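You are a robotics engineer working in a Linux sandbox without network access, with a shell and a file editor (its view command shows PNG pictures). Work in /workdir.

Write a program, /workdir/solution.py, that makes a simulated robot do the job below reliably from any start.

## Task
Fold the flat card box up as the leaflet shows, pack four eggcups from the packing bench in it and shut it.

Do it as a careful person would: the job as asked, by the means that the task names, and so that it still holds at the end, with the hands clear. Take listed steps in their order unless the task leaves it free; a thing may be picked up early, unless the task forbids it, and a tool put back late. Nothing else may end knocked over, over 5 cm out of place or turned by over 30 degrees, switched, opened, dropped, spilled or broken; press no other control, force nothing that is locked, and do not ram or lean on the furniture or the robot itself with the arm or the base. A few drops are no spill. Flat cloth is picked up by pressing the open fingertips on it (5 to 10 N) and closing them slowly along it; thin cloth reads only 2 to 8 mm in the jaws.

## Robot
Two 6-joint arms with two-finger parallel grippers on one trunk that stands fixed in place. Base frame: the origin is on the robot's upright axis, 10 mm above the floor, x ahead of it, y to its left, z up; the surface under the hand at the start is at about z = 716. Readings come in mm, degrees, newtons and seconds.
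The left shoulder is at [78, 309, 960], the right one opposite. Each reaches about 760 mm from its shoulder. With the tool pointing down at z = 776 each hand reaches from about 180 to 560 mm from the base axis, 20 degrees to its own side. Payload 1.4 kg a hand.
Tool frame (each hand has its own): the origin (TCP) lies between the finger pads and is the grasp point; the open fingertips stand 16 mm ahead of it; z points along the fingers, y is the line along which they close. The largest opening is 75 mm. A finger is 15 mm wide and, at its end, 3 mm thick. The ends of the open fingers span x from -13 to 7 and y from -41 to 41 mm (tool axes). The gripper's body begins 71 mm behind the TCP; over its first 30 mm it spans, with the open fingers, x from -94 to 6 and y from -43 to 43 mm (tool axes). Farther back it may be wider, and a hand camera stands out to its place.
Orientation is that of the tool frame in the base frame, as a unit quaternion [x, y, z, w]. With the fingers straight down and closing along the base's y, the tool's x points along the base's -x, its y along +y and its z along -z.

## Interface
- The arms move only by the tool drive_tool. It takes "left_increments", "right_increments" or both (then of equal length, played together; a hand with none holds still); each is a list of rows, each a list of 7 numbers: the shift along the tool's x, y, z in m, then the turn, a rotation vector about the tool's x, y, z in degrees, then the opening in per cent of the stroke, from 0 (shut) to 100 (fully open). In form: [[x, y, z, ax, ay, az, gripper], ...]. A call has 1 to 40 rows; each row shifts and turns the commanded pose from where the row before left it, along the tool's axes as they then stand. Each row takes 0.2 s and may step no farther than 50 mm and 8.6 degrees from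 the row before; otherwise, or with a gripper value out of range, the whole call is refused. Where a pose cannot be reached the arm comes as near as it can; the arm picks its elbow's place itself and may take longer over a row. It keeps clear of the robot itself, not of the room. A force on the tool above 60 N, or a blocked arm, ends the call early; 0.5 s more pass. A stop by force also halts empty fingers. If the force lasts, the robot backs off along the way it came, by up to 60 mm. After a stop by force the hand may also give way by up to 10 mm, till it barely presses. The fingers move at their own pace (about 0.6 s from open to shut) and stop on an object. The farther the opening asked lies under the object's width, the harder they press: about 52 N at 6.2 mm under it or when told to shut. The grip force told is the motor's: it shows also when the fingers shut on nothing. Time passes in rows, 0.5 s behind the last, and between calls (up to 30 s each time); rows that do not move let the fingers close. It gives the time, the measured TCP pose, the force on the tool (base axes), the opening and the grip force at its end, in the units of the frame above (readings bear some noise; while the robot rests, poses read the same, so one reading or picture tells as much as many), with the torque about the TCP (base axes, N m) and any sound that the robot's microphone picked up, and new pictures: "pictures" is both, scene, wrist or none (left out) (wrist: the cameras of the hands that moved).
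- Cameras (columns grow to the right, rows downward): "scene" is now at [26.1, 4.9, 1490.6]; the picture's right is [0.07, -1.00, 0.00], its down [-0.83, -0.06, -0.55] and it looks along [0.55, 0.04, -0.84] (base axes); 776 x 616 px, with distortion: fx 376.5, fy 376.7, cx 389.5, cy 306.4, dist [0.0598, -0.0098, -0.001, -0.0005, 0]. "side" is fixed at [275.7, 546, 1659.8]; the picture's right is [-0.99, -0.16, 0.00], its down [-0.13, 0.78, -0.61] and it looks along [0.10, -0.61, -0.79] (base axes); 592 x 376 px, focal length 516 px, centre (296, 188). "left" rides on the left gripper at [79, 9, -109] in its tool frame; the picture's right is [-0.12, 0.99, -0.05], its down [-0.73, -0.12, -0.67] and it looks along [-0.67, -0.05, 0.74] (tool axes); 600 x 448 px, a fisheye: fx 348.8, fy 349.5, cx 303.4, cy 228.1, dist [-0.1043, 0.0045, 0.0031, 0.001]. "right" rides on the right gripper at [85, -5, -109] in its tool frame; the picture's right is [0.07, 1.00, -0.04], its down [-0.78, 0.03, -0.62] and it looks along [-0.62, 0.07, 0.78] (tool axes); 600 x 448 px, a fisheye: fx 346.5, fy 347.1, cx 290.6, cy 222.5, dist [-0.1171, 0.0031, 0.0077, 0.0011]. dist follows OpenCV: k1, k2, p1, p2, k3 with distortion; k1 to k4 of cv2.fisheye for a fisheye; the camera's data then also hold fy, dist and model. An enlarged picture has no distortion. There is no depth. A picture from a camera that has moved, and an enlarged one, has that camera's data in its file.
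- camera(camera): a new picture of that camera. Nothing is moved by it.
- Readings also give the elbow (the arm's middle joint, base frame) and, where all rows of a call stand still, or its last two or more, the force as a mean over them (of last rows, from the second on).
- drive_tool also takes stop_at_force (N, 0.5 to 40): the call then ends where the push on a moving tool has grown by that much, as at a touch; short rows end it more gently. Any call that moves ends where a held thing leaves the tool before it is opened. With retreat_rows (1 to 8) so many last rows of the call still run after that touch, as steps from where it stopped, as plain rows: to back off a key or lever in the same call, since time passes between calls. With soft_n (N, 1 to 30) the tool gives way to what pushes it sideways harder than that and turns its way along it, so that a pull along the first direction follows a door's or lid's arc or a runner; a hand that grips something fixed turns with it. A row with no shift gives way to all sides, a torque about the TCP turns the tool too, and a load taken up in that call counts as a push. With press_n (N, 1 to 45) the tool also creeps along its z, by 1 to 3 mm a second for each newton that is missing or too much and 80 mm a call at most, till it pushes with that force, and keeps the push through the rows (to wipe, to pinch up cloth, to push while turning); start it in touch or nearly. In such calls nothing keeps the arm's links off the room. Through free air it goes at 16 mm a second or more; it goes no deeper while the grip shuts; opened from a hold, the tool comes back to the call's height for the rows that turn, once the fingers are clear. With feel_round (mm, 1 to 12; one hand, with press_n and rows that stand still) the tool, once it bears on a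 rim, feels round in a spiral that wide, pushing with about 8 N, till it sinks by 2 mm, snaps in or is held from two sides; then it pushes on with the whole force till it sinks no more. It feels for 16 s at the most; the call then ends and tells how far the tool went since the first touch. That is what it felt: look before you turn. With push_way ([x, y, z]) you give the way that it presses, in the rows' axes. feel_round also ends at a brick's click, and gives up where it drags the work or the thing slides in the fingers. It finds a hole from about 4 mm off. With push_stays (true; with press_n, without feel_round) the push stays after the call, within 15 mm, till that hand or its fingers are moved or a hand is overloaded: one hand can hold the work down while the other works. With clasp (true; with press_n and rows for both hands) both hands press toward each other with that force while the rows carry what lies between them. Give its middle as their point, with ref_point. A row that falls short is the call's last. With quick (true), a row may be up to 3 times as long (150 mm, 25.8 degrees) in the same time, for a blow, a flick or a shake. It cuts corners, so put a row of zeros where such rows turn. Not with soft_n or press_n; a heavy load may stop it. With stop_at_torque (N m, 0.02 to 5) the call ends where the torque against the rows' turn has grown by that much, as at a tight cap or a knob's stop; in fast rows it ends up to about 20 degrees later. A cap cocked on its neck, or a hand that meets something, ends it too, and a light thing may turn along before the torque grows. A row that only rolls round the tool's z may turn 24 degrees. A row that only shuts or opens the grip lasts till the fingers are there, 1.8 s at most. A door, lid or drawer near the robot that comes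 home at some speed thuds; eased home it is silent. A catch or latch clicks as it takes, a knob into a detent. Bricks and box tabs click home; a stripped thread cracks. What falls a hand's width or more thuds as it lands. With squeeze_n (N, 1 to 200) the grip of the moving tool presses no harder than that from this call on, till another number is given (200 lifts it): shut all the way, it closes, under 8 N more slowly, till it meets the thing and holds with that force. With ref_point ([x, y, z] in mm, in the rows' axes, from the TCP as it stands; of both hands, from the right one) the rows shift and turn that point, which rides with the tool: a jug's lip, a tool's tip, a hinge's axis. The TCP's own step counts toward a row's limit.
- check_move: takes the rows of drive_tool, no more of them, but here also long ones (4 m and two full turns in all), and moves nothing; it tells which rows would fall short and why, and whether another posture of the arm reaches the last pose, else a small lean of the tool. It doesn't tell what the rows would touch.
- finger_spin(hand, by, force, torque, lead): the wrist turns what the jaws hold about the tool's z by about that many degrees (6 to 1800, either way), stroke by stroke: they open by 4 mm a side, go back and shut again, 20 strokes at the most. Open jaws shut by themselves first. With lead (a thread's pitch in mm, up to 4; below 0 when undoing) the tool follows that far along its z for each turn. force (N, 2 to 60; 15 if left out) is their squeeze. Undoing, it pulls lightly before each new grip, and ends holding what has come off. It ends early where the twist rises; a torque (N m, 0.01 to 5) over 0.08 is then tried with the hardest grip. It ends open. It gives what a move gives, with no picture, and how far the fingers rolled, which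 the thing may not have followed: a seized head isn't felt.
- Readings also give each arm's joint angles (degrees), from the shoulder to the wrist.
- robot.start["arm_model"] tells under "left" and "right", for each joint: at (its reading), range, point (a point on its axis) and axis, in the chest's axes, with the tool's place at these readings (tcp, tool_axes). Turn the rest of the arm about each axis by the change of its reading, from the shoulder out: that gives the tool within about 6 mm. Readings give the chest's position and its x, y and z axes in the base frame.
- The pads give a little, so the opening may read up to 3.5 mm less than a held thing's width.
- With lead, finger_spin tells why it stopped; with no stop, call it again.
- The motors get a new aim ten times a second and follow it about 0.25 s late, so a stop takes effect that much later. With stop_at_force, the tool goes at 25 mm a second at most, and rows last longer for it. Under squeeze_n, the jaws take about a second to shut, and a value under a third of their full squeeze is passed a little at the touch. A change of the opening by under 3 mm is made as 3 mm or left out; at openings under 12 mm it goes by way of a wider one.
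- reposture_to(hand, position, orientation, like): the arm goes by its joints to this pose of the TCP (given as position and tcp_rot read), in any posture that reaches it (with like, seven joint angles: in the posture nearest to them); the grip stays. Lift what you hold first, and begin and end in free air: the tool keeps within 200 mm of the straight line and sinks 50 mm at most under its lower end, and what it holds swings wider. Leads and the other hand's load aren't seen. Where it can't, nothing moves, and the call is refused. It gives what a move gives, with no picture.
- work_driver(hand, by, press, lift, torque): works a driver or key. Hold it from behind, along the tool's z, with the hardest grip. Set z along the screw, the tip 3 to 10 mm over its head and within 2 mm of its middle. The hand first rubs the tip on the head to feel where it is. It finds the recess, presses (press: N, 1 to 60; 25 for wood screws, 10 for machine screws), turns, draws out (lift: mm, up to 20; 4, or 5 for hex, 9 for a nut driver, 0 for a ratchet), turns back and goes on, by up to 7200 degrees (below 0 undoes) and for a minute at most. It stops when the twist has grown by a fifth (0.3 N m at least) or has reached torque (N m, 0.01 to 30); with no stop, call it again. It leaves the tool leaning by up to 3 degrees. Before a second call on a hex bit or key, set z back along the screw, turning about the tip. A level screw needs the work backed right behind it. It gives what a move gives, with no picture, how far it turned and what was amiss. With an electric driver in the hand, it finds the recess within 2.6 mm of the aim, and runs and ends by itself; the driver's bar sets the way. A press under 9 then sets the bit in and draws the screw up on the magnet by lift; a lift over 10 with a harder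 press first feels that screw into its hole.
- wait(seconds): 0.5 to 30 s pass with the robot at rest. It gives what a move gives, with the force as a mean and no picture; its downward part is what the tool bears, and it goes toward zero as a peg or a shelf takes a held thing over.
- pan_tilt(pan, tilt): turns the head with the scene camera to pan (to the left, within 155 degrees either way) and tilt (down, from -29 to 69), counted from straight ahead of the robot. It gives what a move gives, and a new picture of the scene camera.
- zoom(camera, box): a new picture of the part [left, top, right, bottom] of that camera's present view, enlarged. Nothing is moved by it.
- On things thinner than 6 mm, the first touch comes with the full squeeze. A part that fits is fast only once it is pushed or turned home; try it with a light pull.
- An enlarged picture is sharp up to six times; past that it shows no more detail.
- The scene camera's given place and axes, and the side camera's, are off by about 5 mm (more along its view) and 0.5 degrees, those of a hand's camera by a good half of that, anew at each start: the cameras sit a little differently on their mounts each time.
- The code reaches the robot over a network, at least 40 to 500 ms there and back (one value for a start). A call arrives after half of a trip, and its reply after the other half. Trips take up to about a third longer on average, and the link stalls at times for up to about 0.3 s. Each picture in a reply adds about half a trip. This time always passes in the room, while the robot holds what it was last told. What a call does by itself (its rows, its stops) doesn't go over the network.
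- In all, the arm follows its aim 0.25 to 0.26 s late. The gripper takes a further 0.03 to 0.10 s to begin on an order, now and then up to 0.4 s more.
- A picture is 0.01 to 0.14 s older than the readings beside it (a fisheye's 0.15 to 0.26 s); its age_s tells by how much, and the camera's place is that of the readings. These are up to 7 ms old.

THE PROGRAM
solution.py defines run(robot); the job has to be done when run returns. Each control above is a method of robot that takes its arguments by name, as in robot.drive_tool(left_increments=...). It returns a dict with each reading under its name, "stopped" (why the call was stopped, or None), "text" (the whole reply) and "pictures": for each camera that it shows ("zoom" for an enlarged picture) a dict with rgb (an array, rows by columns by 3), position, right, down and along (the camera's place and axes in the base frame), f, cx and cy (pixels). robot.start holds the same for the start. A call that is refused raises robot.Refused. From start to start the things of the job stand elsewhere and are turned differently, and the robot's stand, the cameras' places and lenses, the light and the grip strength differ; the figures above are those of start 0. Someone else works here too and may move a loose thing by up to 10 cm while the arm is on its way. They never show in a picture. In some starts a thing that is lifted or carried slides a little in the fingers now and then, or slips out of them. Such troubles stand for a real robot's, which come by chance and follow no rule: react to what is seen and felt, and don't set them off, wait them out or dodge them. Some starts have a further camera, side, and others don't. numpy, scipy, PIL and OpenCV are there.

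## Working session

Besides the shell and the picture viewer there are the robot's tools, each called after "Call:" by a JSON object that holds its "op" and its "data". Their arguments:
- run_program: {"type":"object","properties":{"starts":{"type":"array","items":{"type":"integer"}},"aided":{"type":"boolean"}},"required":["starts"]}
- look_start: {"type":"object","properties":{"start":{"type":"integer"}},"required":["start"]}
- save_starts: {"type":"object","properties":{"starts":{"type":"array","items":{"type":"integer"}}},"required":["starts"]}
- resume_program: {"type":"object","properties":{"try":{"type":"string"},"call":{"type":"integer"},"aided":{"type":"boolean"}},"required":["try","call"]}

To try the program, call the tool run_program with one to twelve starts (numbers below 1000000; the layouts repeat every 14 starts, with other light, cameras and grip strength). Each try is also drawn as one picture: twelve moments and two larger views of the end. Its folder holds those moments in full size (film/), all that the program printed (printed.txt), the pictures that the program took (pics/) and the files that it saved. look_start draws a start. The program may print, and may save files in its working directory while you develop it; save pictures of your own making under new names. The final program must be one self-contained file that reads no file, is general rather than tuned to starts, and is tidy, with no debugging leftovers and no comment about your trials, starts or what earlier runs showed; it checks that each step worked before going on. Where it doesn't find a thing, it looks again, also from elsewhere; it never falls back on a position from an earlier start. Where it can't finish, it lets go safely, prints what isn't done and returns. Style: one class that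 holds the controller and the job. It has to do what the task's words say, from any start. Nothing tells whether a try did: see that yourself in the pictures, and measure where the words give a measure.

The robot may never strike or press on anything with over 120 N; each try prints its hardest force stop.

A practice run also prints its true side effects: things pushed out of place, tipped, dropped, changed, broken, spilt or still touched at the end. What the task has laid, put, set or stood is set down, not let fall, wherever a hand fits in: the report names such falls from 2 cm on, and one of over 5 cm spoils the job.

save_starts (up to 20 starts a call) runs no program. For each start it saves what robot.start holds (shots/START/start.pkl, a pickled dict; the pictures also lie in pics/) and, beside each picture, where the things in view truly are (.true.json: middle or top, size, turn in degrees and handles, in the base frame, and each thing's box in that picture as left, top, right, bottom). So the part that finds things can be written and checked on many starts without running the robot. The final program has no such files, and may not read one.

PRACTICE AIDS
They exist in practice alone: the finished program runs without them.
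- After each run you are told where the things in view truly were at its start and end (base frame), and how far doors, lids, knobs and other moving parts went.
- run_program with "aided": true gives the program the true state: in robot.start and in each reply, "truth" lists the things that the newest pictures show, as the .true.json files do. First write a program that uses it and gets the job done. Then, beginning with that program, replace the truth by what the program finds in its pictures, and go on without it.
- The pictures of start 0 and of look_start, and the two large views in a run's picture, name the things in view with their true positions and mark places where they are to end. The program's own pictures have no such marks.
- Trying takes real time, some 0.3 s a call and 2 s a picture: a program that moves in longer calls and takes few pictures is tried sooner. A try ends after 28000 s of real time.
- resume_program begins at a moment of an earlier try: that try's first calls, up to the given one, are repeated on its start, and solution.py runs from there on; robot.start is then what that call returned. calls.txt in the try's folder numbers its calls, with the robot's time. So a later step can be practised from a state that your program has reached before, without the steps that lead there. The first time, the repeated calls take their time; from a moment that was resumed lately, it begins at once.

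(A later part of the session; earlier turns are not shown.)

```bash
cd /workdir && sed -n 331,585p src/e_act.py
```

```text
            grip = ((wall @ [0, 53, -THICK / 2] + (0, 86.5, THICK / 2) - point)
                    @ (across if front + lean < 90 else wall[:, 2] / (wall[:, 2] @ across)))
            return self.finger(point + (13, off, 0), turn(-lean * EX) @ down(0, 10, 0), grip + gap, -EY,
                               force * (off == 0))

        def pinch(z, grip, press):
            return self.way((20, min(83.5, 91 - grip / 2), z), down(0, 10, 0), grip, (0, 0, -press))

        def height():
            return self.local(self.tip("left")[0])[2]

        self.visit("left", jaws(0, 45), 130)
        self.move({"left": [jaws(0, 1)]}, 8)
        self.pad("s 0", "left", (0, 86.5), 90, -1)
        self.move({"left": [jaws(k) for k in np.arange(1, 33) / 8]}, 8)
        self.pad("s 4", "left", (0, 86.5), 90, -1)
        self.move({"left": [pinch(*step) for step in
                            ((38, 30, 5), (32, 30, 7), (28, 27, 9), (27, 23, 8), (27, 19, 6))]}, 4)
        for press in (11, 15, 20, 25):
            self.move({"left": [pinch(min(27, height()), 0, 5)] * 9}, squeeze_n=35)
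            self.pad("shut", "left", (0, 86.5), 90, -1)
            width = self.reply["left_opening"]
            if width < 4:
                break
            if width < 11.5 and height() < 36:
                return
            self.move({"left": [pinch(27, width + 10, k * press) for k in (0.5, 0.7, 0.9, 1, 1)]}, 4)
        raise RuntimeError("the inner wall does not go down")

    def latch_hem(self):
        """The right hand stops the inner wall's foot and pushes it; the left one presses it down by its rim."""
        def stop(y, z, push=0.0, press=0.0):
            return self.way((-35, wall + y, z), down(-15, 55, 75), 0, (0, push, -press))

        def rim(z, push=0.0, press=0.0):
            return self.way((0, wall - 3, z), down(62, 10, -28), 0, (0, -0.7 * push, -press))

        self.rise("right", 20)
        wall, jaws = self.local(self.tip("left")[0])[1], self.here("left")
        self.move({"right": [stop(-30, 22), stop(-8, 18), stop(-7, 17, 3)]}, 12)
        steps = ((4, 2), (5, 5), (5.5, 9.5), (5.5, 9.5), (1.5, 9.5))
        self.move({"left": [jaws._replace(force=jaws.force - stop(0, 0, push - 1.5).force) for push, _ in steps],
                   "right": [stop(-7, 6, *step) for step in steps]}, 6)
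        self.pad("stop", "right", (0, 86.5), 90, 1)
        self.pad("left", "left", (0, 86.5), 90, -1)
        wall, jaws = self.local(self.tip("left")[0])[1], Way(*self.tip("left"), 26)
        self.move({"left": [jaws] * 4 + [self.above(jaws, 65)]}, squeeze_n=200)
        self.move({"left": [rim(75)]})
        self.move({"left": [rim(58), rim(57, press=4), rim(56, press=8)]}, 4)
        self.pad("10", "left", (0, 86.5), 90, -1)
        for push, press in ((7, 32), (8, 46)):
            steps = list(zip(push * np.array([0.5, 0.8, 1, 1, 1, 1, 1, 1, 1, 0.8, 0.6, 0.5]),
                             np.r_[9, 10, 11, 11, np.geomspace(11, press, 8)]))
            self.move({"left": [rim(55, *step) for step in steps], "right": [stop(-5, 10, step[0]) for step in steps]})
            self.pad("push %d" % push, "right", (0, 86.5), 90, 1)
            self.pad("40", "left", (0, 86.5), 90, -1)
            for _ in range(3):
                if not self.clicks:
                    self.call("wait", seconds=3)                         # tight tabs creep home
            if self.clicks:
                break
        self.move({"left": [rim(55, press=25)], "right": [stop(-8, 9), stop(-25, 15)]})
        self.rise("left")
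        self.pad("off", "left", (0, 86.5), 90, -1)

    def swing_back(self, end):
        """The jaws take the lid by its flap, pull the back wall up by it and let it down to the angle end."""
        flap = self.state[FOLD["flap"]]

        def jaws(tilt, back, grip, pull=0.0, depth=25):
            point, _ = self.card("flap", (0, depth - 339, -grip / 2), back=back, lid=0)
            return self.finger(np.maximum(point, (0, -400, 3)), turn(min(50, 90 - flap - back) * EX) @ down(0, tilt, 0),
                               grip, -EY, pull * turn(-back * EX) @ (0, -1, 0.15))

        start, top = self.state[FOLD["back"]] + 0.8 * self.state[FOLD["lid"]], min(90, 130 - flap)
        level = max(start, 40 - flap)
        tilt = self.choose("right", (10, 20, 30), lambda t: [jaws(t, start, 50, depth=-30), jaws(t, top, 0)], 3)
        self.visit("right", jaws(tilt, start, 50, depth=-30))
        self.move({"right": [jaws(tilt, start, 50, depth=28), jaws(tilt, level, 26)] + [jaws(tilt, level, 0)] * 5}, 8)
        self.pad("held", "right", (0, -86.5), -90, 1)
        self.move({"right": [jaws(tilt, back, 0, 3) for back in np.linspace(level, top, 16)]}, 12)
        self.pad("up", "right", (0, -86.5), -90, 1)
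        if self.reply["right_opening"] < 1:
            raise RuntimeError("the flap is not in the jaws")
        self.call("wait", seconds=8 if end else 1)
        self.move({"right": [jaws(tilt, back, 0, 2) for back in np.linspace(top, end, 12)]}, 15)
        self.pad("rest", "right", (0, -86.5), -90, 1)
        self.move({"right": [jaws(tilt, end + 4, grip) for grip in (0, 0, 30, 50, 50)]
                   + [jaws(tilt, end + 4, 50, depth=-30)]}, 10)

    def straddle(self, first, second, force, tilt=5):
        """The way that puts the fingertips at two points of the box's middle plane."""
        _, y, z = span = np.subtract(second, first)
        axes = turn(bearing((y, z)) * EX) @ down(0, tilt, 0)
        return self.way(first + span / 2 + 0.1 * tilt * EZ, axes, np.linalg.norm(span), force)

    def bring_lid(self):
        """The right hand brings the lid over while the left one backs the front wall."""
        def under(point, lean=55, grip=0.0, force=(0, 0, 0)):
            return self.finger(np.array(point), turn(lean * EX) @ down(0, 5, 0), grip, EY, force)

        def behind(angle, push=0.0, press=0.0):
            back = min(90, angle / 1.15)
            point, _ = self.card("lid", (0, -197, 0), back=back, lid=angle - back)
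            lean = np.interp(angle, (70, 110, 126, 149), (55, 64, 63, 46))  # the lower finger backs the wall
            return under(point, lean, min(1.2 * (point[2] - 12), STROKE), (0, push, -press))

        def ahead(y, push=0.0):
            return self.way((0, y, 42), turn(-50 * EX) @ down(0, 5, 0), 0, (0, -push, 0))

        angles = np.linspace(30, 149, 25)
        pushes = np.interp(angles, (30, 100, 120, 140, 149), (0, 1.3, 3.2, 3, 1))
        self.visit("left", ahead(105))
        self.visit("right", under((0, -350, 40)))
        self.move({"right": [under((0, -330, 9))]})
        self.move({"left": [ahead(91)],
                   "right": [under((0, y, z)) for y, z in ((-284, 9), (-262, 60), (-226, 122))] + [behind(30)]}, 10)
        self.pad("R", "right", (0, -86.5), -90, 1)
        self.move({"left": [ahead(91, push) for push in pushes],
                   "right": [behind(angle, push, max(0, angle - 90) / 40) for angle, push in zip(angles, pushes)]}, 6)
        self.pad("R", "right", (0, -86.5), -90, 1)
        self.pad("L", "left", (0, 86.5), 90, 1)
        self.move({"left": [ahead(135)]}, 12)

    def tuck_flap(self):
        """One left finger takes the lid down, the other bends the flap into the box; the right hand backs the wall."""
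        def jaws(rise, flap, push=0.0, press=1.0, lever=29):
            folds = dict(back=90, lid=90 - rise, flap=flap)
            return self.straddle(self.card("lid", (0, -264, 0), **folds)[0],
                                 self.card("flap", (0, -299 - lever, 0), **folds)[0],
                                 turn(rise * EX) @ (0, -push, -press), 15)

        def both(steps, pace):
            wall = [self.straddle((0, -89, 44), (0, -42, 84), (0, 1 + step[2], -1)) for step in steps]
            self.move({"left": [jaws(*step) for step in steps], "right": wall}, pace)
            self.pad("R", "right", (0, -86.5), -90, 1)
            self.pad("L", "left", (0, 86.5), 90, 1)

        self.move({"left": [self.way((0, y, 162), down(0, 5, 0), 60) for y in (150, 55)]
                   + [jaws(34, 35), jaws(28, 25)]}, 12)
        both([(24, 20, 0), (21, 20, 0), (21, 35, 0)], 4)
        push = 3.5
        both([(21, flap, np.interp(flap, (50, 75), (0, push))) for flap in range(45, 116, 5)], 4)
        for _ in range(4):
            left, right = (self.local(self.tip(hand)[0])[1] - self.local(self.here(hand).point)[1] for hand in HANDS)
            if left - right < 3:
                break
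            push += 0.1 * min(left - right, 10)
            both([(21, 115, push)] * 2, 4)
        both([(rise, 115, push) for rise in (18, 15, 13, 11)], 3)
        both([(11, 100, push / 2, 2, 21), (10, 70, 1, 3, 20), (9, 20, 0, 3, 22)], 3)
        both([(4, -10, 0, 4), (0, -20, 0, 7), (-1, -20, 0, 10), (-1, -20, -1, 10)], 3)

    # ------------------------------------------------------------------ carrying

    def drag(self, place):
        """Takes a raised side by its faces and slides the box to a place (x, y, turn)."""
        def jaws(option, share, wide, z=22.0):
            across, flip, tilt = option
            self.state[BOX] = start + share * (end - start)
            lean = 0.4 * share * (93 - sides[across])                    # a side that leans springs the box back
            x, y, grip = (83, -3, 24) if self.clicks else (81 + 8 * wide + lean, -25, STROKE)
            way = self.way((across * x, y, z), down(90 * flip, tilt, 90 * flip), wide * grip)
            self.state[BOX] = start
            return way

        start, end = self.state[BOX], np.insert(np.array(place, float), 2, self.state[BOX[2]])
        sides = {-1: self.state[FOLD["near side"]], 1: self.state[FOLD["far side"]]}
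        option = self.choose("right", [(a, f, t) for t in (10, 20, 30, 0, 40) for f in (1, -1) for a in sides
                                       if sides[a] >= min(40, max(sides.values()))],
                             lambda o: [jaws(o, share, 1, z) for share in (0, 1) for z in (22, SAFE)], 5)
        self.visit("right", jaws(option, 0, 1))
        self.move({"right": [jaws(option, 0, wide) for wide in (0.8, 0.6, 0.4, 0.2, 0, 0, 0, 0)]}, squeeze_n=35)
        self.move({"right": [jaws(option, share, 0, 30) for share in np.linspace(0, 1, 8)]}, 12)
        last, pull = jaws(option, 1, 0, 30), np.zeros(6)
        for _ in range(2):
            point, axes = self.tip("right")
            pull[:2] += 0.1 * np.clip(last.point - point, -15, 15)[:2]
            pull[5] += 120 * turn_vector(last.axes @ axes.T)[2]
            self.move({"right": [last._replace(force=pull.copy())]})
        self.move({"right": [jaws(option, 1, wide, 26) for wide in (0, 0, 0.2, 0.5, 0.75, 1)]}, squeeze_n=200)
        self.state[BOX] = end
        self.rise("right")

    def cup_way(self, foot, yaw, lean, grip):
        """The jaws about an eggcup that stands at foot."""
        yaw += self.state[BOX[3]]
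        return Way(foot + 15 * EZ + (0.5 + 12 * np.tan(np.radians(lean))) * heading(yaw), down(yaw, lean, yaw), grip)

    def cup_grips(self, cup, place):
        """The yaw and lean with which the left hand takes an eggcup, and those with which it sets it down."""
        def ways(foot, option, grip):
            return [self.cup_way(foot, *option, grip), self.cup_way(foot + ALOFT * EZ, *option, grip)]

        def best(foot, lean, grip):
            ahead = bearing(foot - self.model["left"]["point"][0]) * (not self.packed(foot))
            yaws = sorted(range(-120, 61, 15), key=lambda yaw: abs(yaw - ahead))
            return self.choose("left", [(yaw, lean) for yaw in yaws], lambda option: ways(foot, option, grip), 6)

        pairs = ((best(cup, lean, STROKE), best(place, lean, 60)) for lean in (10, 20, 30, 0, 38, 46, 55))
        return self.choose("left", pairs, lambda pair: ways(cup, pair[0], STROKE) + ways(place, pair[1], 60), 4)

    def carry(self, cup, place):
        """Takes the eggcup that stands at cup and sets it down at place; tells whether it got there."""
        pick, put = self.cup_grips(cup, place)
        self.visit("left", self.above(self.cup_way(cup, *pick, STROKE)))
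        seen = [foot for foot in self.find_cups(self.shoot("left"), cup, 70, 0.3) if np.linalg.norm(foot - cup) < 25]
        if not seen:
            return False
        return self.transfer(self.cup_way(seen[0], *pick, STROKE), self.cup_way(place, *put, 0))

    def transfer(self, pick, put):
        """The left hand shuts on an eggcup at one way and lets it go at another; tells whether it kept hold."""
        def over(way, lift, grip=0):
            return way._replace(point=way.point + lift * EZ, grip=grip)

        self.move({"left": [over(pick, 35, pick.grip), pick]}, 10)
        self.move({"left": [over(pick, 0)] * 5}, squeeze_n=9)
        self.laden = True
        for way, lift in ((pick, ALOFT), (put, ALOFT), (put, 10), (put, -2)):
            if self.reply["left_opening"] > 30:
                self.move({"left": [over(way, lift)]}, 15 if lift > 0 else 4)
                self.tell("carry", "left", "back")  # DEV
        width, self.laden = self.reply["left_opening"], False
        self.move({"left": [self.here("left")._replace(grip=min(STROKE, width + 10))] * 2}, squeeze_n=200)
        self.rise("left")
        return width > 30

    def stand_up(self, middle, mouth, place):
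        """Takes an eggcup that lies on its side and sets it down at place, as upright as the arm can turn it."""
        def pick(option):
            sense, lean, roll = option
            axes = turn(roll * heading(mouth)) @ down(mouth + 90 - 90 * sense, sense * lean, mouth)
            return Way(middle + 4 * axes[:, 2], axes, STROKE - abs(roll) / 3)

        def put(option):
            tilt, aside = option
            axes = down(ahead + aside, lean + sense * (90 - tilt), ahead + aside)
            return Way(place + min(18 + tilt / 4, 27) * EZ + 4 * axes[:, 2], axes, 60)

        grips = sorted(product((1, -1), range(-40, 56, 10), (0, 15, -15, 30, -30)),
                       key=lambda grip: abs(grip[0] * (grip[1] - 10) + 45) + abs(grip[2]) / 3)
        sense, lean, _ = grip = self.choose("left", grips, lambda o: [pick(o), self.above(pick(o))], 3)
        ahead = bearing(place - self.model["left"]["point"][0])
        stand = self.choose("left", product(range(0, 91, 10), (0, -30, 30, -60, 60, -90, 90)),
                            lambda o: [put(o), self.above(put(o))], 3)
        self.visit("left", self.above(pick(grip)))
        seen, _, score = self.find_fallen_cup(self.shoot("left"), middle, 70)
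        log("   fallen", middle, mouth, seen, _, score, grip, stand, place)  # DEV
        if score > 0.5 and np.linalg.norm(seen - middle) < 20:
            middle = seen
        self.transfer(pick(grip), put(stand))

    def packed(self, cup):
        return np.abs(self.local(cup)[:2]).max() < 75
```

```bash
cd /workdir && cat feas.py && cat mk.sh fin.py ed.py tr.sh ends.sh && cat dev.py | head -120
```

```text
"""dry feasibility of the folding steps at work poses"""
import os,sys,pickle,numpy as np,traceback
os.chdir('/workdir/tmp/dry'); open('log.txt','w').close(); sys.path.insert(0,'/workdir')
import solution as S
from solution import *
from builtins import print
start=pickle.load(open('/workdir/shots/4/start.pkl','rb'))
V=os.environ.get("V")
class R: start=start; Refused=KeyError
S.print=lambda *a: D.out.append(a) or print("PRINT",*a)
class D(BoxPacker):
    out=[]; foot=[]
    def call(b,control,**k):
        r=dict(start,stopped=None,text='heard: click')
        for h in HANDS:
            t,A=b.chain(h,b.goal[h])[:2]; r[h+'_position']=t; r[h+'_tcp_rot']=Rotation.from_matrix(A).as_quat(); r[h+'_joint angles']=np.insert(b.goal[h],2,0); r[h+"_opening"]=max(2,b.grip[h])
        b.reply=r; b.clicks+=1; return r
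    def posture(b,h): return b.goal[h]
    def settle(b,h): b.aim[h],b.goal[h],b.force[h]=b.read_pose(h),b.joints(h),FREE
    def pad(b,t,*a):
        if t[:2]=='a ' and os.environ.get('M'): b.out.append(t[2:])
    def overview(b): pass
    def is_shut(b): b.k=getattr(b,"k",0)+1; return b.k>1
    def shoot(b,*a): pass
    def measure(b,*a): return True
    def seek_cups(b):
        for h in HANDS: b.retire(h)
    def clear_cups(b): pass
    def look(b,folds={},*p):
        for n,v in folds.items(): b.state[FOLD[n]]=v
        return 100
    def choose(b,h,o,w,*a):
        o=BoxPacker.choose(b,h,o,w,*a); m=b.margin(h,w(o),b.obstacles(),*a[1:])
        if V and a[1:] and a[1] is not None: b.out.append("H%d/%d/%d"%o)
        if m<2: b.out.append('%s:%.0f%s'%(traceback.extract_stack()[-2].name[:7],m,'' if m<-50 else 'jebxta'[b.rooms.argmin()]))
        return o
    def play(b,tracks,**o):
        n=len(next(iter(tracks.values()))); g=tg=99
        for k in list(range(0,n,3))+[n-1]:
            B=[b.balls(h,*(tracks[h][k][:2] if h in tracks else (b.goal[h],b.grip[h]))) for h in HANDS]
            g=min(g,b.gap(*B)); tg=min(tg,*map(b.trunk_gap,B))
            for p in np.vstack(B):
                d=p[2]-b.state[BOX[2]]-42
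                if d<p[3]: b.foot.append((*b.local(p[:3])[:2],np.sqrt(p[3]**2-max(d,0)**2)))
        if g<8 or tg<8: b.out.append('%s:G%.0f/T%.0f'%([f.name for f in traceback.extract_stack() if f.name not in('play','move','visit','swing','rise','both')][-1][:7],g,tg))
        d=max(np.abs(b.levers(h,q)@f/STIFFNESS).max() for h in tracks for q,_,f in tracks[h])
        if d>30: b.out.append('%s:D%.0f'%([f.name for f in traceback.extract_stack() if f.name not in('play','move','visit','swing','rise','both')][-1][:7],d))
        d=min(b.trunk_gap(b.balls(h,q+b.give(h,q,f),g)) for h in tracks for q,g,f in tracks[h])
        if d<28: b.out.append('%s:AIM%.0f'%([f.name for f in traceback.extract_stack() if f.name not in('play','move','visit','swing','rise','both')][-1][:7],d))
        BoxPacker.play(b,tracks,**o)
def go(x,y,th,steps=('fetch_blank','break_creases','raise_sides','tuck_ears','fold_front','fold_back','fold_lid','lift_lid','shut')):
    b=D(R); b.out=[]; b.state[BOX]=(x,y,722,th); b.home=np.array([x,y,th]); b.edges=[(heading(7),float(os.environ.get("E",200)))]
    for h in HANDS: b.retire(h)
    for s in steps:
        try: getattr(b,s)()
        except RuntimeError as e: b.out.append('FAIL '+s+' '+str(e)[4:9]); b.force={h:FREE for h in HANDS}
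    print(x,y,th,*b.out,flush=True); return b
if __name__=='__main__':
    for a in sys.argv[1:]: b=go(*map(float,a.split(',')))
    np.save('foot.npy',np.array(D.foot))
#!/bin/bash
# mk.sh [until] [tags at which pad() takes a hand picture]; resumed runs pick their checkpoint by themselves
cd /workdir; echo "UNTIL='$1'; TAGS='$2'.split()" > tmp/cfg.py; ./build.sh "e4.py tmp/cfg.py e5.py"
"""Builds the final solution.py from src/ without the dev lines."""
import glob,re,ast
s=''.join(open(f).read() for f in sorted(glob.glob('/workdir/src/[a-y]_*.py')))
s=''.join(l for l in s.splitlines(True) if '# DEV' not in l and not l.strip().startswith('self.pad('))
i=s.index('    def felt(self'); s=s[:i]+s[s.index('    @staticmethod',i):]
s=s.rstrip('\n')+'\n\n\ndef run(robot):\n    BoxPacker(robot).work()\n'
ast.parse(s); open('/workdir/solution.py','w').write(s); open('/workdir/final.py','w').write(s)
L=s.split('\n'); print(len(L),'lines; over 120:',[(i+1,len(l)) for i,l in enumerate(L) if len(l)>120])
def sub(f,a,b):
    s=open(f).read(); assert a in s,(f,a); open(f,'w').write(s.replace(a,b))
def cut(f,a,b,new):
    s=open(f).read(); i=s.index(a); j=s.index(b,i); open(f,'w').write(s[:i]+new+s[j:])
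A,B,C,D,E,F=('/workdir/src/%s.py'%n for n in ('a_base','b_kin','c_move','d_see','e_act','f_job'))
#!/bin/bash
# tr.sh NNN : last checkpoint and troubles
cd /workdir; for d in runs/$1_*; do echo "## ${d##*start} $(grep -o 'checkpoint [a-z_]* call [0-9]*' $d/log.txt | awk '{printf "%s %d ", substr($2,1,1) substr($2,index($2,"_")+1,2), $4-p; p=$4}')"; grep -E 'PRINT|GAVE|Error|thud|False|LOST|seek|fallen' $d/log.txt | cut -c1-150; done
#!/bin/bash
# ends.sh NNN : the last picture of each start of a run, in tmp/a.png
cd /workdir; rm -f tmp/end_*; for d in runs/$1_*; do cp $(ls $d/pics/*.png $d/pics/*.jpg 2>/dev/null | sort | tail -1) tmp/end_${d##*start}.png; done; ./py mont.py tmp/a.png 4 ${2:-0.4} tmp/end_*

import pickle, os, time, traceback
np.set_printoptions(precision=1, suppress=True, linewidth=200)
LOG = open('log.txt', 'a')
import builtins
def log(*a): builtins.print(*a, file=LOG, flush=True)
def print(*a): log('PRINT', *a, '@', [f.name for f in traceback.extract_tb(__import__('sys').exc_info()[2])][1:])
NAMES = {'left side': 'far side', 'right side': 'near side', 'front wall': 'front', 'wall top': 'rim', 'inner wall': 'inner', 'back wall': 'back', 'lid': 'lid', 'lid flap': 'flap',
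         'left front ear': 'far front ear', 'right front ear': 'near front ear', 'left back ear': 'far back ear', 'right back ear': 'near back ear', 'left lid wing': 'far wing', 'right lid wing': 'near wing'}
def short(n): return ''.join(w[0] for w in n.split()).upper() if ' ' in n else n
class Dev(BoxPacker):
    ncall = 0; npic = 0
    def call(self, control, **k):
        self.ncall += 1
        r = BoxPacker.call(self, control, **k)
        self.note(r)
        for line in r['text'].split('\n'):
            if not line.startswith(('stops so far', 't:', 'left_', 'right_', 'chest', 'head', 'left joints', 'right joints')) and control not in ('camera', 'zoom'): log('   >>', self.ncall, line[:300])
        return r
    def note(self, r):
        if not hasattr(self, 'T'): self.T = {}
        self.fresh = set()
        for t in r.get('truth', []):
            if t['name'].startswith('flat'):
                n = NAMES.get(t['name'][14:], t['name'][14:]); self.T[n] = t; self.fresh.add(n)
    def truth(self, *names):
        if '' not in self.T: return ''
        b = self.T['']
        return 'T[%d %d %d %d t%d] ' % (*b['centre'], b['yaw'] % 360 - 180, b['tilt']) + ' '.join('%s=%.1f%s' % (short(n), self.T[n]['now'], '' if n in self.fresh else '?') for n in (names or CREASES) if n in self.T and (names or abs(self.T[n]['now']) > 1))
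    def choose(self, hand, options, ways, *a):
        o = BoxPacker.choose(self, hand, options, ways, *a); who = traceback.extract_stack()[-2].name
        if who != 'best':
            m = self.margin(hand, ways(o), self.obstacles(), *a[1:])
            if who in ('crease_hem', 'swing_back', 'raise_front'): log('   ch', who, o)
            elif m < 0: log('   choose', who, hand, o if not isinstance(o, np.ndarray) else '', 'room %.0f' % m, ' '.join('%s%.0f' % p for p in zip(('joint', 'elbow', 'bench', 'box', 'trunk', 'arm'), self.rooms) if p[1] < 6))
        return o
    fits = ()
    def fit(self, p, *a):
        r = BoxPacker.fit(self, p, *a)
        self.fits = (*self.fits, '%s%d/%d' % (p['camera'][0], *r))
        return r
    def calibrate(self, hand, spots):
        self.fits = (); BoxPacker.calibrate(self, hand, spots); log(self.ncall, 'cal', *self.fits, self.state[BOX], self.truth('lid'))
    def measure(self, cameras, folds):
        self.fits = (); n = self.ncall; pickle.dump(([p['n'] for p in cameras], folds, self.dump()), open('m%03d.pkl' % n, 'wb'))
        self.fresh = set().union(*[p['fresh'] for p in cameras])
        r = BoxPacker.measure(self, cameras, folds)
        d = (self.state[BOX[[0, 1, 3]]] - truebox(self)) if self.fresh and '' in self.T else ''
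        pickle.dump((self.T, self.fresh), open('t%03d.pkl' % n, 'wb'))
        log(n, 'LOOK', *self.fits[-len(cameras):], self.state[BOX[[0, 1, 3]]], 'err', d, *['%s=%.0f(%s)' % (short(k), self.state[FOLD[k]], '%.0f' % self.T[k]['now'] if k in self.fresh else '') for k in CREASES if k in folds or (k in self.fresh and abs(self.T[k]['now'] - self.state[FOLD[k]]) > 6)], '' if r else 'LOST')
        return r
    def carry(self, cup, place):
        r = BoxPacker.carry(self, cup, place); log(self.ncall, 'carry', cup[:2], place[:2], r); return r
    def drag(self, place):
        log(self.ncall, 'drag', np.array(place)); BoxPacker.drag(self, place)
    def gauge_mount(self, hand):
        BoxPacker.gauge_mount(self, hand); log('   mount', hand, self.state[MOUNT[hand]])
    def tell(self, tag, hand, *names):
        log(self.ncall, tag, hand[0], self.local(self.tip(hand)[0]), 'F', turn(-self.state[BOX[3]] * EZ) @ self.felt(hand), self.truth(*names))
    watch = (); tags = ()
    def pad(self, tag, hand, crease, out, side=1):
        if self.watch and tag.split()[0] in self.tags: self.shoot(hand, None if tag == 'L' else (160, 90, 440, 300))
        q = self.joints(hand); L = self.levers(hand, q); Wr = np.linalg.solve(L / STIFFNESS[:, None], self.strain(hand) - self.slack_slopes(hand, q) @ self.slack[hand][0])
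        p, A = self.tip(hand); o = heading(out + self.state[BOX[3]])
        p = self.local(p + A[:, 1] * np.sign(A[:, 1] @ o) * side * self.reply[hand + '_opening'] / 2 - A[:, 0] * np.clip(60 * A[2, 0], -7, 6)) - np.r_[crease, 0]; F = self.felt(hand)
        log('    .', self.ncall, tag, 'u %.1f v %.0f z %.1f Fu %.1f Fv %.1f Fz %.1f' % (p @ heading(out), p @ heading(out + 90), p[2], F @ o, F @ np.cross(EZ, o), F[2]), 'g %.1f %.0f' % (self.reply[hand + '_opening'], self.reply[hand + '_grasp_force']), self.truth(*self.watch) if self.fresh else '')
    def shoot(self, camera, box=None, head=None):
        p = BoxPacker.shoot(self, camera, box, head); p.update(n=self.ncall, fresh=self.fresh)
        cv2.imwrite('p%03d_%s.jpg' % (self.ncall, camera), p['rgb'][..., ::-1], [1, 95])
        pickle.dump((dict(p, rgb=None, red=None), self.dump()), open('p%03d.pkl' % self.ncall, 'wb'))
        return p
    def dump(self): return {k: ({a: b for a, b in v.items() if a not in ('pictures', 'rgb', 'red')} if k in ('reply', 'scene') else v) for k, v in self.__dict__.items() if k not in ('robot', 'last')}
    def save(self, tag):
        pickle.dump(self.dump(), open('ck_%s.pkl' % tag, 'wb')); log('== checkpoint', tag, 'call', self.ncall, 't', self.reply['t'], self.truth())
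    @staticmethod
    def load(robot, path):
        b = Dev.__new__(Dev); d = pickle.load(open(path, 'rb')); b.__dict__.update(d[-1] if isinstance(d, tuple) else d); b.robot = robot
        return b
    def play(self, tracks, **o):
        n = len(next(iter(tracks.values()))); g = 999; tg = 999
        for k in list(range(0, n, 3)) + [n - 1]:
            B = [self.balls(h, *(tracks[h][k][:2] if h in tracks else (self.goal[h], self.grip[h]))) for h in HANDS]
            g = min(g, self.gap(*B)); tg = min(tg, *map(self.trunk_gap, B))
        if g < 15 or tg < 12: log('   !! gap %.0f trunk %.0f' % (g, tg))
        BoxPacker.play(self, tracks, **o)
def run(robot):
    try: main(robot)
    except Exception: log(traceback.format_exc(limit=-4))
```

```bash
cd /workdir && ls runs | tail -20 && for d in runs/109_*; do echo "== $d"; cat $d/printed.txt; done; for d in runs/108_* runs/110_*; do echo "== $d"; grep -i "home" $d/log.txt | head -3; done
```

```text
108_start190
108_start191
108_start192
109_start193
109_start194
109_start195
109_start196
109_start197
109_start198
109_start199
109_start200
109_start201
109_start202
109_start203
109_start204
110_start193
110_start196
110_start200
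110_start201
110_start203
== runs/109_start193
The box is packed and shut.
== runs/109_start194
The box is packed and shut.
== runs/109_start195
The box is packed and shut.
== runs/109_start196
The box is packed and shut.
== runs/109_start197
The box is packed and shut.
== runs/109_start198
The box is packed and shut.
== runs/109_start199
The box is packed and shut.
== runs/109_start200
The box is packed and shut.
== runs/109_start201
While folding the far side: the right hand is held up
While folding the far side: the right hand is held up
While trying to raise the sides: the right hand is held up
While trying to raise the sides: the right hand is held up
While trying to fold the lid's wings and flap: the far wing does not stay folded
The box is packed and shut.
== runs/109_start202
The box is packed and shut.
== runs/109_start203
While trying to shut the lid: the lid does not stay shut
The box is packed and shut.
== runs/109_start204
The box is packed and shut.
== runs/108_start161
   edges [(2, 233), (-88, -337)] home [398.  -5.   0.]
== runs/108_start182
   edges [(-3, 221), (-94, -424)] home [398.  -5.   0.]
== runs/108_start183
   edges [(9, 317), (-84, -342)] home [398.  -5.   0.]
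== runs/108_start184
   edges [(5, 290), (-85, -337)] home [398.  -5.   0.]
== runs/108_start185
   edges [(10, 294), (-84, -401)] home [398.  -5.   0.]
== runs/108_start186
   edges [(7, 229), (-93, -433)] home [398.  -5.   0.]
== runs/108_start187
   edges [(-4, 219), (-86, -384)] home [370.  -5.   0.]
== runs/108_start188
   edges [(-4, 256), (-95, -360)] home [398.  -5.   0.]
== runs/108_start189
   edges [(1, 229), (-89, -342)] home [398.  -5.   0.]
== runs/108_start190
   edges [(-4, 212), (-95, -421)] home [398.  -5.   0.]
== runs/108_start191
   edges [(1, 267), (-90, -410)] home [398.  -5.   0.]
== runs/108_start192
   edges [(2, 250), (-88, -395)] home [398.  -5.   0.]
== runs/110_start193
   edges [(-2, 272), (-92, -490)] home [398.  -5.   0.]
== runs/110_start196
   edges [(-3, 223), (-94, -427)] home [398.  -5.   0.]
== runs/110_start200
   edges [(-5, 208), (-93, -436)] home [398.  -5.   0.]
== runs/110_start201
   edges [(0, 223), (-86, -389)] home [370.  -5.   0.]
== runs/110_start203
   edges [(0, 220), (-88, -337)] home [398.  -5.   0.]
```

```bash
cd /workdir && awk '/checkpoint fold_front/,/checkpoint lift_lid/' runs/110_start196/log.txt | cut -c1-170 | head -70
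```

```text
== checkpoint fold_front call 576 t 1511.1 T[379 -5 717 -6 t0] front=89.5 rim=82.8 inner=96.3 flap=18.5? FS=89.0 FFE=89.6 FBE=86.0 FW=19.3? NS=89.0 NFE=89.6 NBE=87.2 NW=2
581 LOOK s213/314 [382.2   1.2  -5.7] err [3.2 6.2 0.3] 
585 LOOK s207/256 [382.8   1.1  -5.8] err [3.8 6.1 0.4] rim=91(83) 
   ch swing_back 20
    . 588 held u 211.9 v 2 z 91.4 Fu -0.8 Fv 0.4 Fz 0.0 g 2.3 32 T[379 -4 717 -6 t0] front=89.5 rim=82.8 inner=96.3 flap=17.9 FS=89.0 FFE=89.6 FBE=86.0 FW=19.3? NS=89.0 N
    . 589 up u 2.7 v -2 z 236.7 Fu -0.8 Fv 0.7 Fz 0.8 g 2.3 32 T[379 -4 717 -6 t0] front=89.5 rim=82.8 inner=96.3 back=79.1 flap=17.7 FS=89.0 FFE=89.6 FBE=86.0? FW=19.3? 
    . 591 rest u 228.7 v 5 z 15.9 Fu -1.8 Fv 1.7 Fz -5.8 g 2.3 32 T[379 -4 717 -6 t0] front=89.5 rim=82.8 inner=96.3 back=79.1? flap=37.5 FS=89.0 FFE=89.6 FBE=86.1 FW=19.
595 LOOK s201/256 [382.6   2.2  -5.5] err [3.6 6.  0.5] rim=91(83) back=3(5) 
== checkpoint fold_back call 595 t 1572.4 T[379 -4 717 -6 t0] front=89.5 rim=82.8 inner=96.4 back=5.1 flap=21.8? FS=89.0 FFE=89.6 FBE=86.1 FW=19.3? NS=89.0 NFE=89.6 NBE=8
599 LOOK s225/314 [382.5   1.8  -5.5] err [3.5 5.8 0.5] 
603 LOOK s164/223 [382.2   2.1  -5.5] err [4.2 5.7 0.5] rim=91(83) 
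    . 606 torque 145 u -7.5 v -19 z 28.3 Fu -4.7 Fv 2.3 Fz -2.1 g 50.8 2 T[389 -10 717 -20 t0] front=89.5? rim=82.8? inner=96.4 back=10.0 flap=21.8 FS=89.0 FFE=89.6? FBE=
    . 608 bent u -24.4 v -30 z 4.1 Fu -3.1 Fv 2.6 Fz -9.0 g 50.8 3 T[389 -9 717 -25 t0] front=89.5? rim=82.8? inner=96.4 flap=21.8 FS=89.0 FFE=89.6? FBE=86.0 FW=34.1 NS=8
    . 609 off u 11.0 v -18 z 26.2 Fu -0.2 Fv 0.4 Fz 0.7 g 50.3 0 T[389 -9 717 -25 t0] front=89.5 rim=82.8? inner=96.4 back=7.1 lid=-1.5 flap=21.8? FS=89.0 FFE=89.6? FBE=8
615 LOOK s0/205 r0/87 [382.2   2.1  -5.5] err [-6.8 11.1 19.1] rim=91(83) FW=95(21) LOST
618 LOOK s0/209 r0/24 [382.2   2.1  -5.5] err [-9.6 14.1 19.3] rim=91(83) back=2(7) FW=95(21) LOST
621 LOOK s208/311 r71/156 [395.4  -6.4 -24.4] err [3.6 5.6 0.3] rim=90(83) back=4(7) FW=23(21) 
623 LOOK s215/310 [395.4  -6.4 -24.4] err [3.4 5.6 0.6] 
629 carry l [127.4 204.4  96.7] F [-0.5  0.3  1.6] T[392 -12 717 -25 t0] back=7.0?
630 carry l [161.1 228.1 101.6] F [ 0.2 -0.1  0.6] T[392 -12 717 -25 t0] back=7.0?
631 carry l [163.1 228.3  24. ] F [ 0.1 -0.1  0.3] T[392 -12 717 -25 t0] back=7.0
632 carry l [165.4 229.   16.9] F [ 1.1 -0.1 -1.4] T[392 -12 717 -25 t0] back=7.0
634 carry [597. 132.] [634. 138.] True
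635 drag [398.  -5.   0.]
645 LOOK s228/313 [396.2  -2.2   0.3] err [3.2 5.8 0.3] 
649 LOOK s118/186 [400.1  -2.1  -0.7] err [ 7.3  6.3 -0.5] back=-1(6) 
    . 652 torque 145 u -5.0 v -13 z 32.1 Fu -4.7 Fv 1.3 Fz -2.1 g 50.2 2 T[393 -8 725 0 t5] front=89.5? rim=82.8? inner=96.4 back=5.0 flap=21.8 FS=89.4 FFE=89.6? FBE=85.2
    . 654 bent u -28.5 v -14 z 7.8 Fu -2.7 Fv 0.0 Fz -9.0 g 49.9 1 T[393 -8 724 0 t5] front=89.5? rim=82.8? inner=96.4 back=4.9 flap=21.8 FS=89.5 FFE=89.6? FBE=85.0 FW=17
    . 655 off u 11.0 v -14 z 26.5 Fu -0.2 Fv -0.2 Fz -0.4 g 49.6 0 T[393 -8 724 0 t5] front=89.5? rim=82.8? inner=96.4 back=4.8 flap=21.8 FS=89.5 FFE=89.6? FBE=84.9 FW=98
661 LOOK s128/188 r89/103 [399.5  -1.4  -0.5] err [ 6.7  7.  -0.3] FW=100(98) 
665 LOOK s228/312 [396.7  -1.8   0.1] err [3.7 6.2 0.1] 
669 LOOK s137/209 [399.2  -0.9  -0.8] err [ 6.6  6.8 -0.4] 
    . 672 torque 145 u -1.1 v 9 z 29.9 Fu -5.0 Fv 0.1 Fz -0.5 g 50.2 2 T[393 -8 724 0 t5] front=89.5? rim=82.7? inner=96.4 back=4.9 flap=21.8 FS=89.6 FFE=89.6? FBE=84.5 F
    . 673 torque 163 u -2.2 v 9 z 29.7 Fu -5.2 Fv 0.2 Fz 0.3 g 50.2 2 T[393 -8 724 0 t5] front=89.5? rim=82.7? inner=96.4 back=4.9 flap=21.8 FS=89.6 FFE=89.6? FBE=84.5 FW
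   !! gap 13 trunk 113
    . 675 bent u -29.8 v 9 z 6.8 Fu -1.4 Fv 1.6 Fz -7.1 g 49.8 1 T[393 -8 724 0 t5] front=89.5? rim=82.7? inner=96.4 back=4.9 flap=21.8 FS=89.6 FFE=89.6? FBE=84.5 FW=98.0
   !! gap 13 trunk 113
    . 676 off u 11.3 v 13 z 28.2 Fu 0.0 Fv 0.1 Fz -1.6 g 49.6 0 T[393 -8 724 0 t5] front=89.5? rim=82.7? inner=96.4 back=4.9 flap=21.8 FS=89.6 FFE=89.6? FBE=84.5 FW=98.0 
682 LOOK s147/231 r114/223 [398.7  -0.5  -0.6] err [ 6.1  7.1 -0.3] NW=94(95) 
686 LOOK s240/336 [396.4  -0.4  -0.1] err [4.4 6.6 0.9] 
690 LOOK s143/212 [398.6   0.2  -0.8] err [ 6.3  6.3 -0.1] back=-1(6) 
    . 693 torque 145 u -13.8 v -17 z 27.7 Fu -3.4 Fv -0.4 Fz -0.3 g 49.9 1 T[392 -6 725 -1 t6] front=89.5? rim=82.7? inner=96.4 back=5.5 flap=114.0 FS=89.6 FFE=89.6? FBE=
    . 694 bent u -13.8 v -17 z 27.7 Fu -3.4 Fv -0.4 Fz -0.3 g 49.9 2 T[392 -6 725 -1 t6] front=89.5? rim=82.7? inner=96.4 back=5.5 flap=114.0 FS=89.6 FFE=89.6? FBE=84.5 F
    . 695 off u 28.3 v -18 z 13.6 Fu -0.0 Fv -0.2 Fz 0.7 g 49.6 0 T[392 -6 725 -1 t6] front=89.5? rim=82.7? inner=96.4 back=5.5 flap=61.6 FS=89.6 FFE=89.6? FBE=84.5 FW=98
701 LOOK s136/235 r71/146 [398.7  -1.   -0.8] err [ 6.4  5.1 -0. ] back=-1(6) flap=64(62) 
== checkpoint fold_lid call 701 t 1852.5 T[392 -6 725 -1 t5] front=89.5? rim=82.7? inner=96.4 back=5.5 flap=61.6 FS=89.6 FFE=89.6? FBE=84.5 FW=98.0 NS=89.8 NFE=89.6? NBE=
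704 LOOK s237/357 [396.3   0.3  -0.3] err [4.3 6.3 0.7] back=5() 
706 LOOK s238/358 [396.2   0.4  -0.3] err [4.2 6.4 0.7] 
710 LOOK s218/302 [395.8   1.   -0.2] err [4.  6.2 0.5] rim=91(83) 
   ch swing_back 20
    . 713 held u 217.2 v -0 z 35.3 Fu 0.4 Fv -0.3 Fz -0.3 g 2.2 52 T[392 -5 717 -1 t0] front=89.5 rim=82.7 inner=96.4 back=6.2? lid=-1.5 flap=62.9 FS=89.6 FFE=89.6 FBE=84
    . 714 up u 72.6 v -2 z 213.3 Fu 0.4 Fv 0.6 Fz 3.3 g 2.2 52 T[392 -5 717 0 t0] front=89.5 rim=82.7 inner=96.4 back=6.2? lid=6.9 flap=60.9 FS=89.6 FFE=89.6 FBE=84.5? FW
    . 716 rest u 193.9 v -2 z 108.3 Fu 1.8 Fv 0.5 Fz 0.4 g 2.2 52 T[391 -5 717 0 t0] front=89.5 rim=82.7 inner=96.4 back=6.2? flap=61.9 FS=89.6 FFE=89.6 FBE=84.5? FW=98.0
718 LOOK s221/298 [395.3   1.4   0.1] err [3.9 6.1 0.4] rim=91(83) back=13() 
== checkpoint lift_lid call 718 t 1909.8 T[391 -5 717 0 t0] front=89.5 rim=82.7 inner=96.5 back=6.2? flap=61.7 FS=89.6 FFE=89.6 FBE=86.1 FW=98.0? NS=89.8 NFE=89.6 NBE=87.
```

```bash
cd /workdir && ./mk.sh >/dev/null; V=1 ./py feas.py 370,-5,0 380,2,-6 385,-5,0 398,-5,0 410,-5,0 398,-5,-5 398,-5,5 370,-5,5 370,-5,10 370,-25,0 370,15,0; python3 fin.py
```

```text
370.0 -5.0 0.0 prise:-4t prise:AIM2 prise:AIM27 prise:-4t prise:AIM5 H50/35/-90 H50/35/-70 hold:1x H110/35/-90 H25/35/-70 H0/43/-90
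380.0 2.0 -6.0 prise:1t prise:AIM11 prise:-1t prise:AIM12 H50/35/-90 H25/43/-70 tuck:AIM27 tuck:AIM22 hold:1x swing_b:AIM21 swing_b:AIM22 swing_b:AIM21 retire:AIM21 H25/35/-90 H25/35/-70 H0/43/-90
385.0 -5.0 0.0 prise:AIM14 prise:0t prise:AIM14 H50/35/-90 H25/43/-70 hold:1x H25/35/-90 H0/43/-54 H0/43/-90
398.0 -5.0 0.0 prise:AIM24 prise:-1t prise:AIM12 H50/35/-90 H25/43/-70 view:AIM26 view:AIM25 hold:1x H25/35/-90 H0/43/-53 H0/43/-70
410.0 -5.0 0.0 prise:AIM19 H50/35/-70 H25/43/-70 hold:1x H25/35/-70 H0/43/-52 H0/43/-70
398.0 -5.0 -5.0 prise:AIM25 prise:0t prise:AIM14 H50/35/-70 H25/43/-70 hold:1x H25/35/-90 H25/35/-70 H0/43/-90
398.0 -5.0 5.0 prise:AIM20 H50/35/-90 H25/43/-70 hold:1x H25/35/-70 H0/43/-57 H0/43/-70
370.0 -5.0 5.0 prise:-6t prise:AIM-1 prise:AIM27 prise:AIM25 prise:AIM25 prise:-0t prise:AIM13 H110/35/-90 H50/35/-90 tuck:AIM21 tuck:AIM15 tuck:AIM22 hold:1x H25/35/-90 H0/43/-59 H0/43/-90
370.0 -5.0 10.0 prise:-7t prise:AIM-5 prise:AIM25 prise:AIM22 prise:AIM23 H50/35/-90 hold:-8t hold:AIM10 H50/35/-90 tuck:1x tuck:AIM12 tuck:G99/T2 tuck:AIM2 tuck:AIM9 hold:-0x H25/35/-90 H25/35/-70 H0/43/-90 FAIL shut right
370.0 -25.0 0.0 prise:-4t prise:AIM2 prise:AIM27 prise:-5t prise:AIM3 H50/35/-90 H50/35/-70 hold:1x H50/35/-90 H25/35/-70 H0/43/-90
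370.0 15.0 0.0 prise:-4t prise:AIM2 prise:AIM27 prise:-3t prise:AIM7 H50/35/-90 H50/35/-70 hold:1x H75/35/-90 H25/35/-70 H0/43/-90
1678 lines; over 120: []
```

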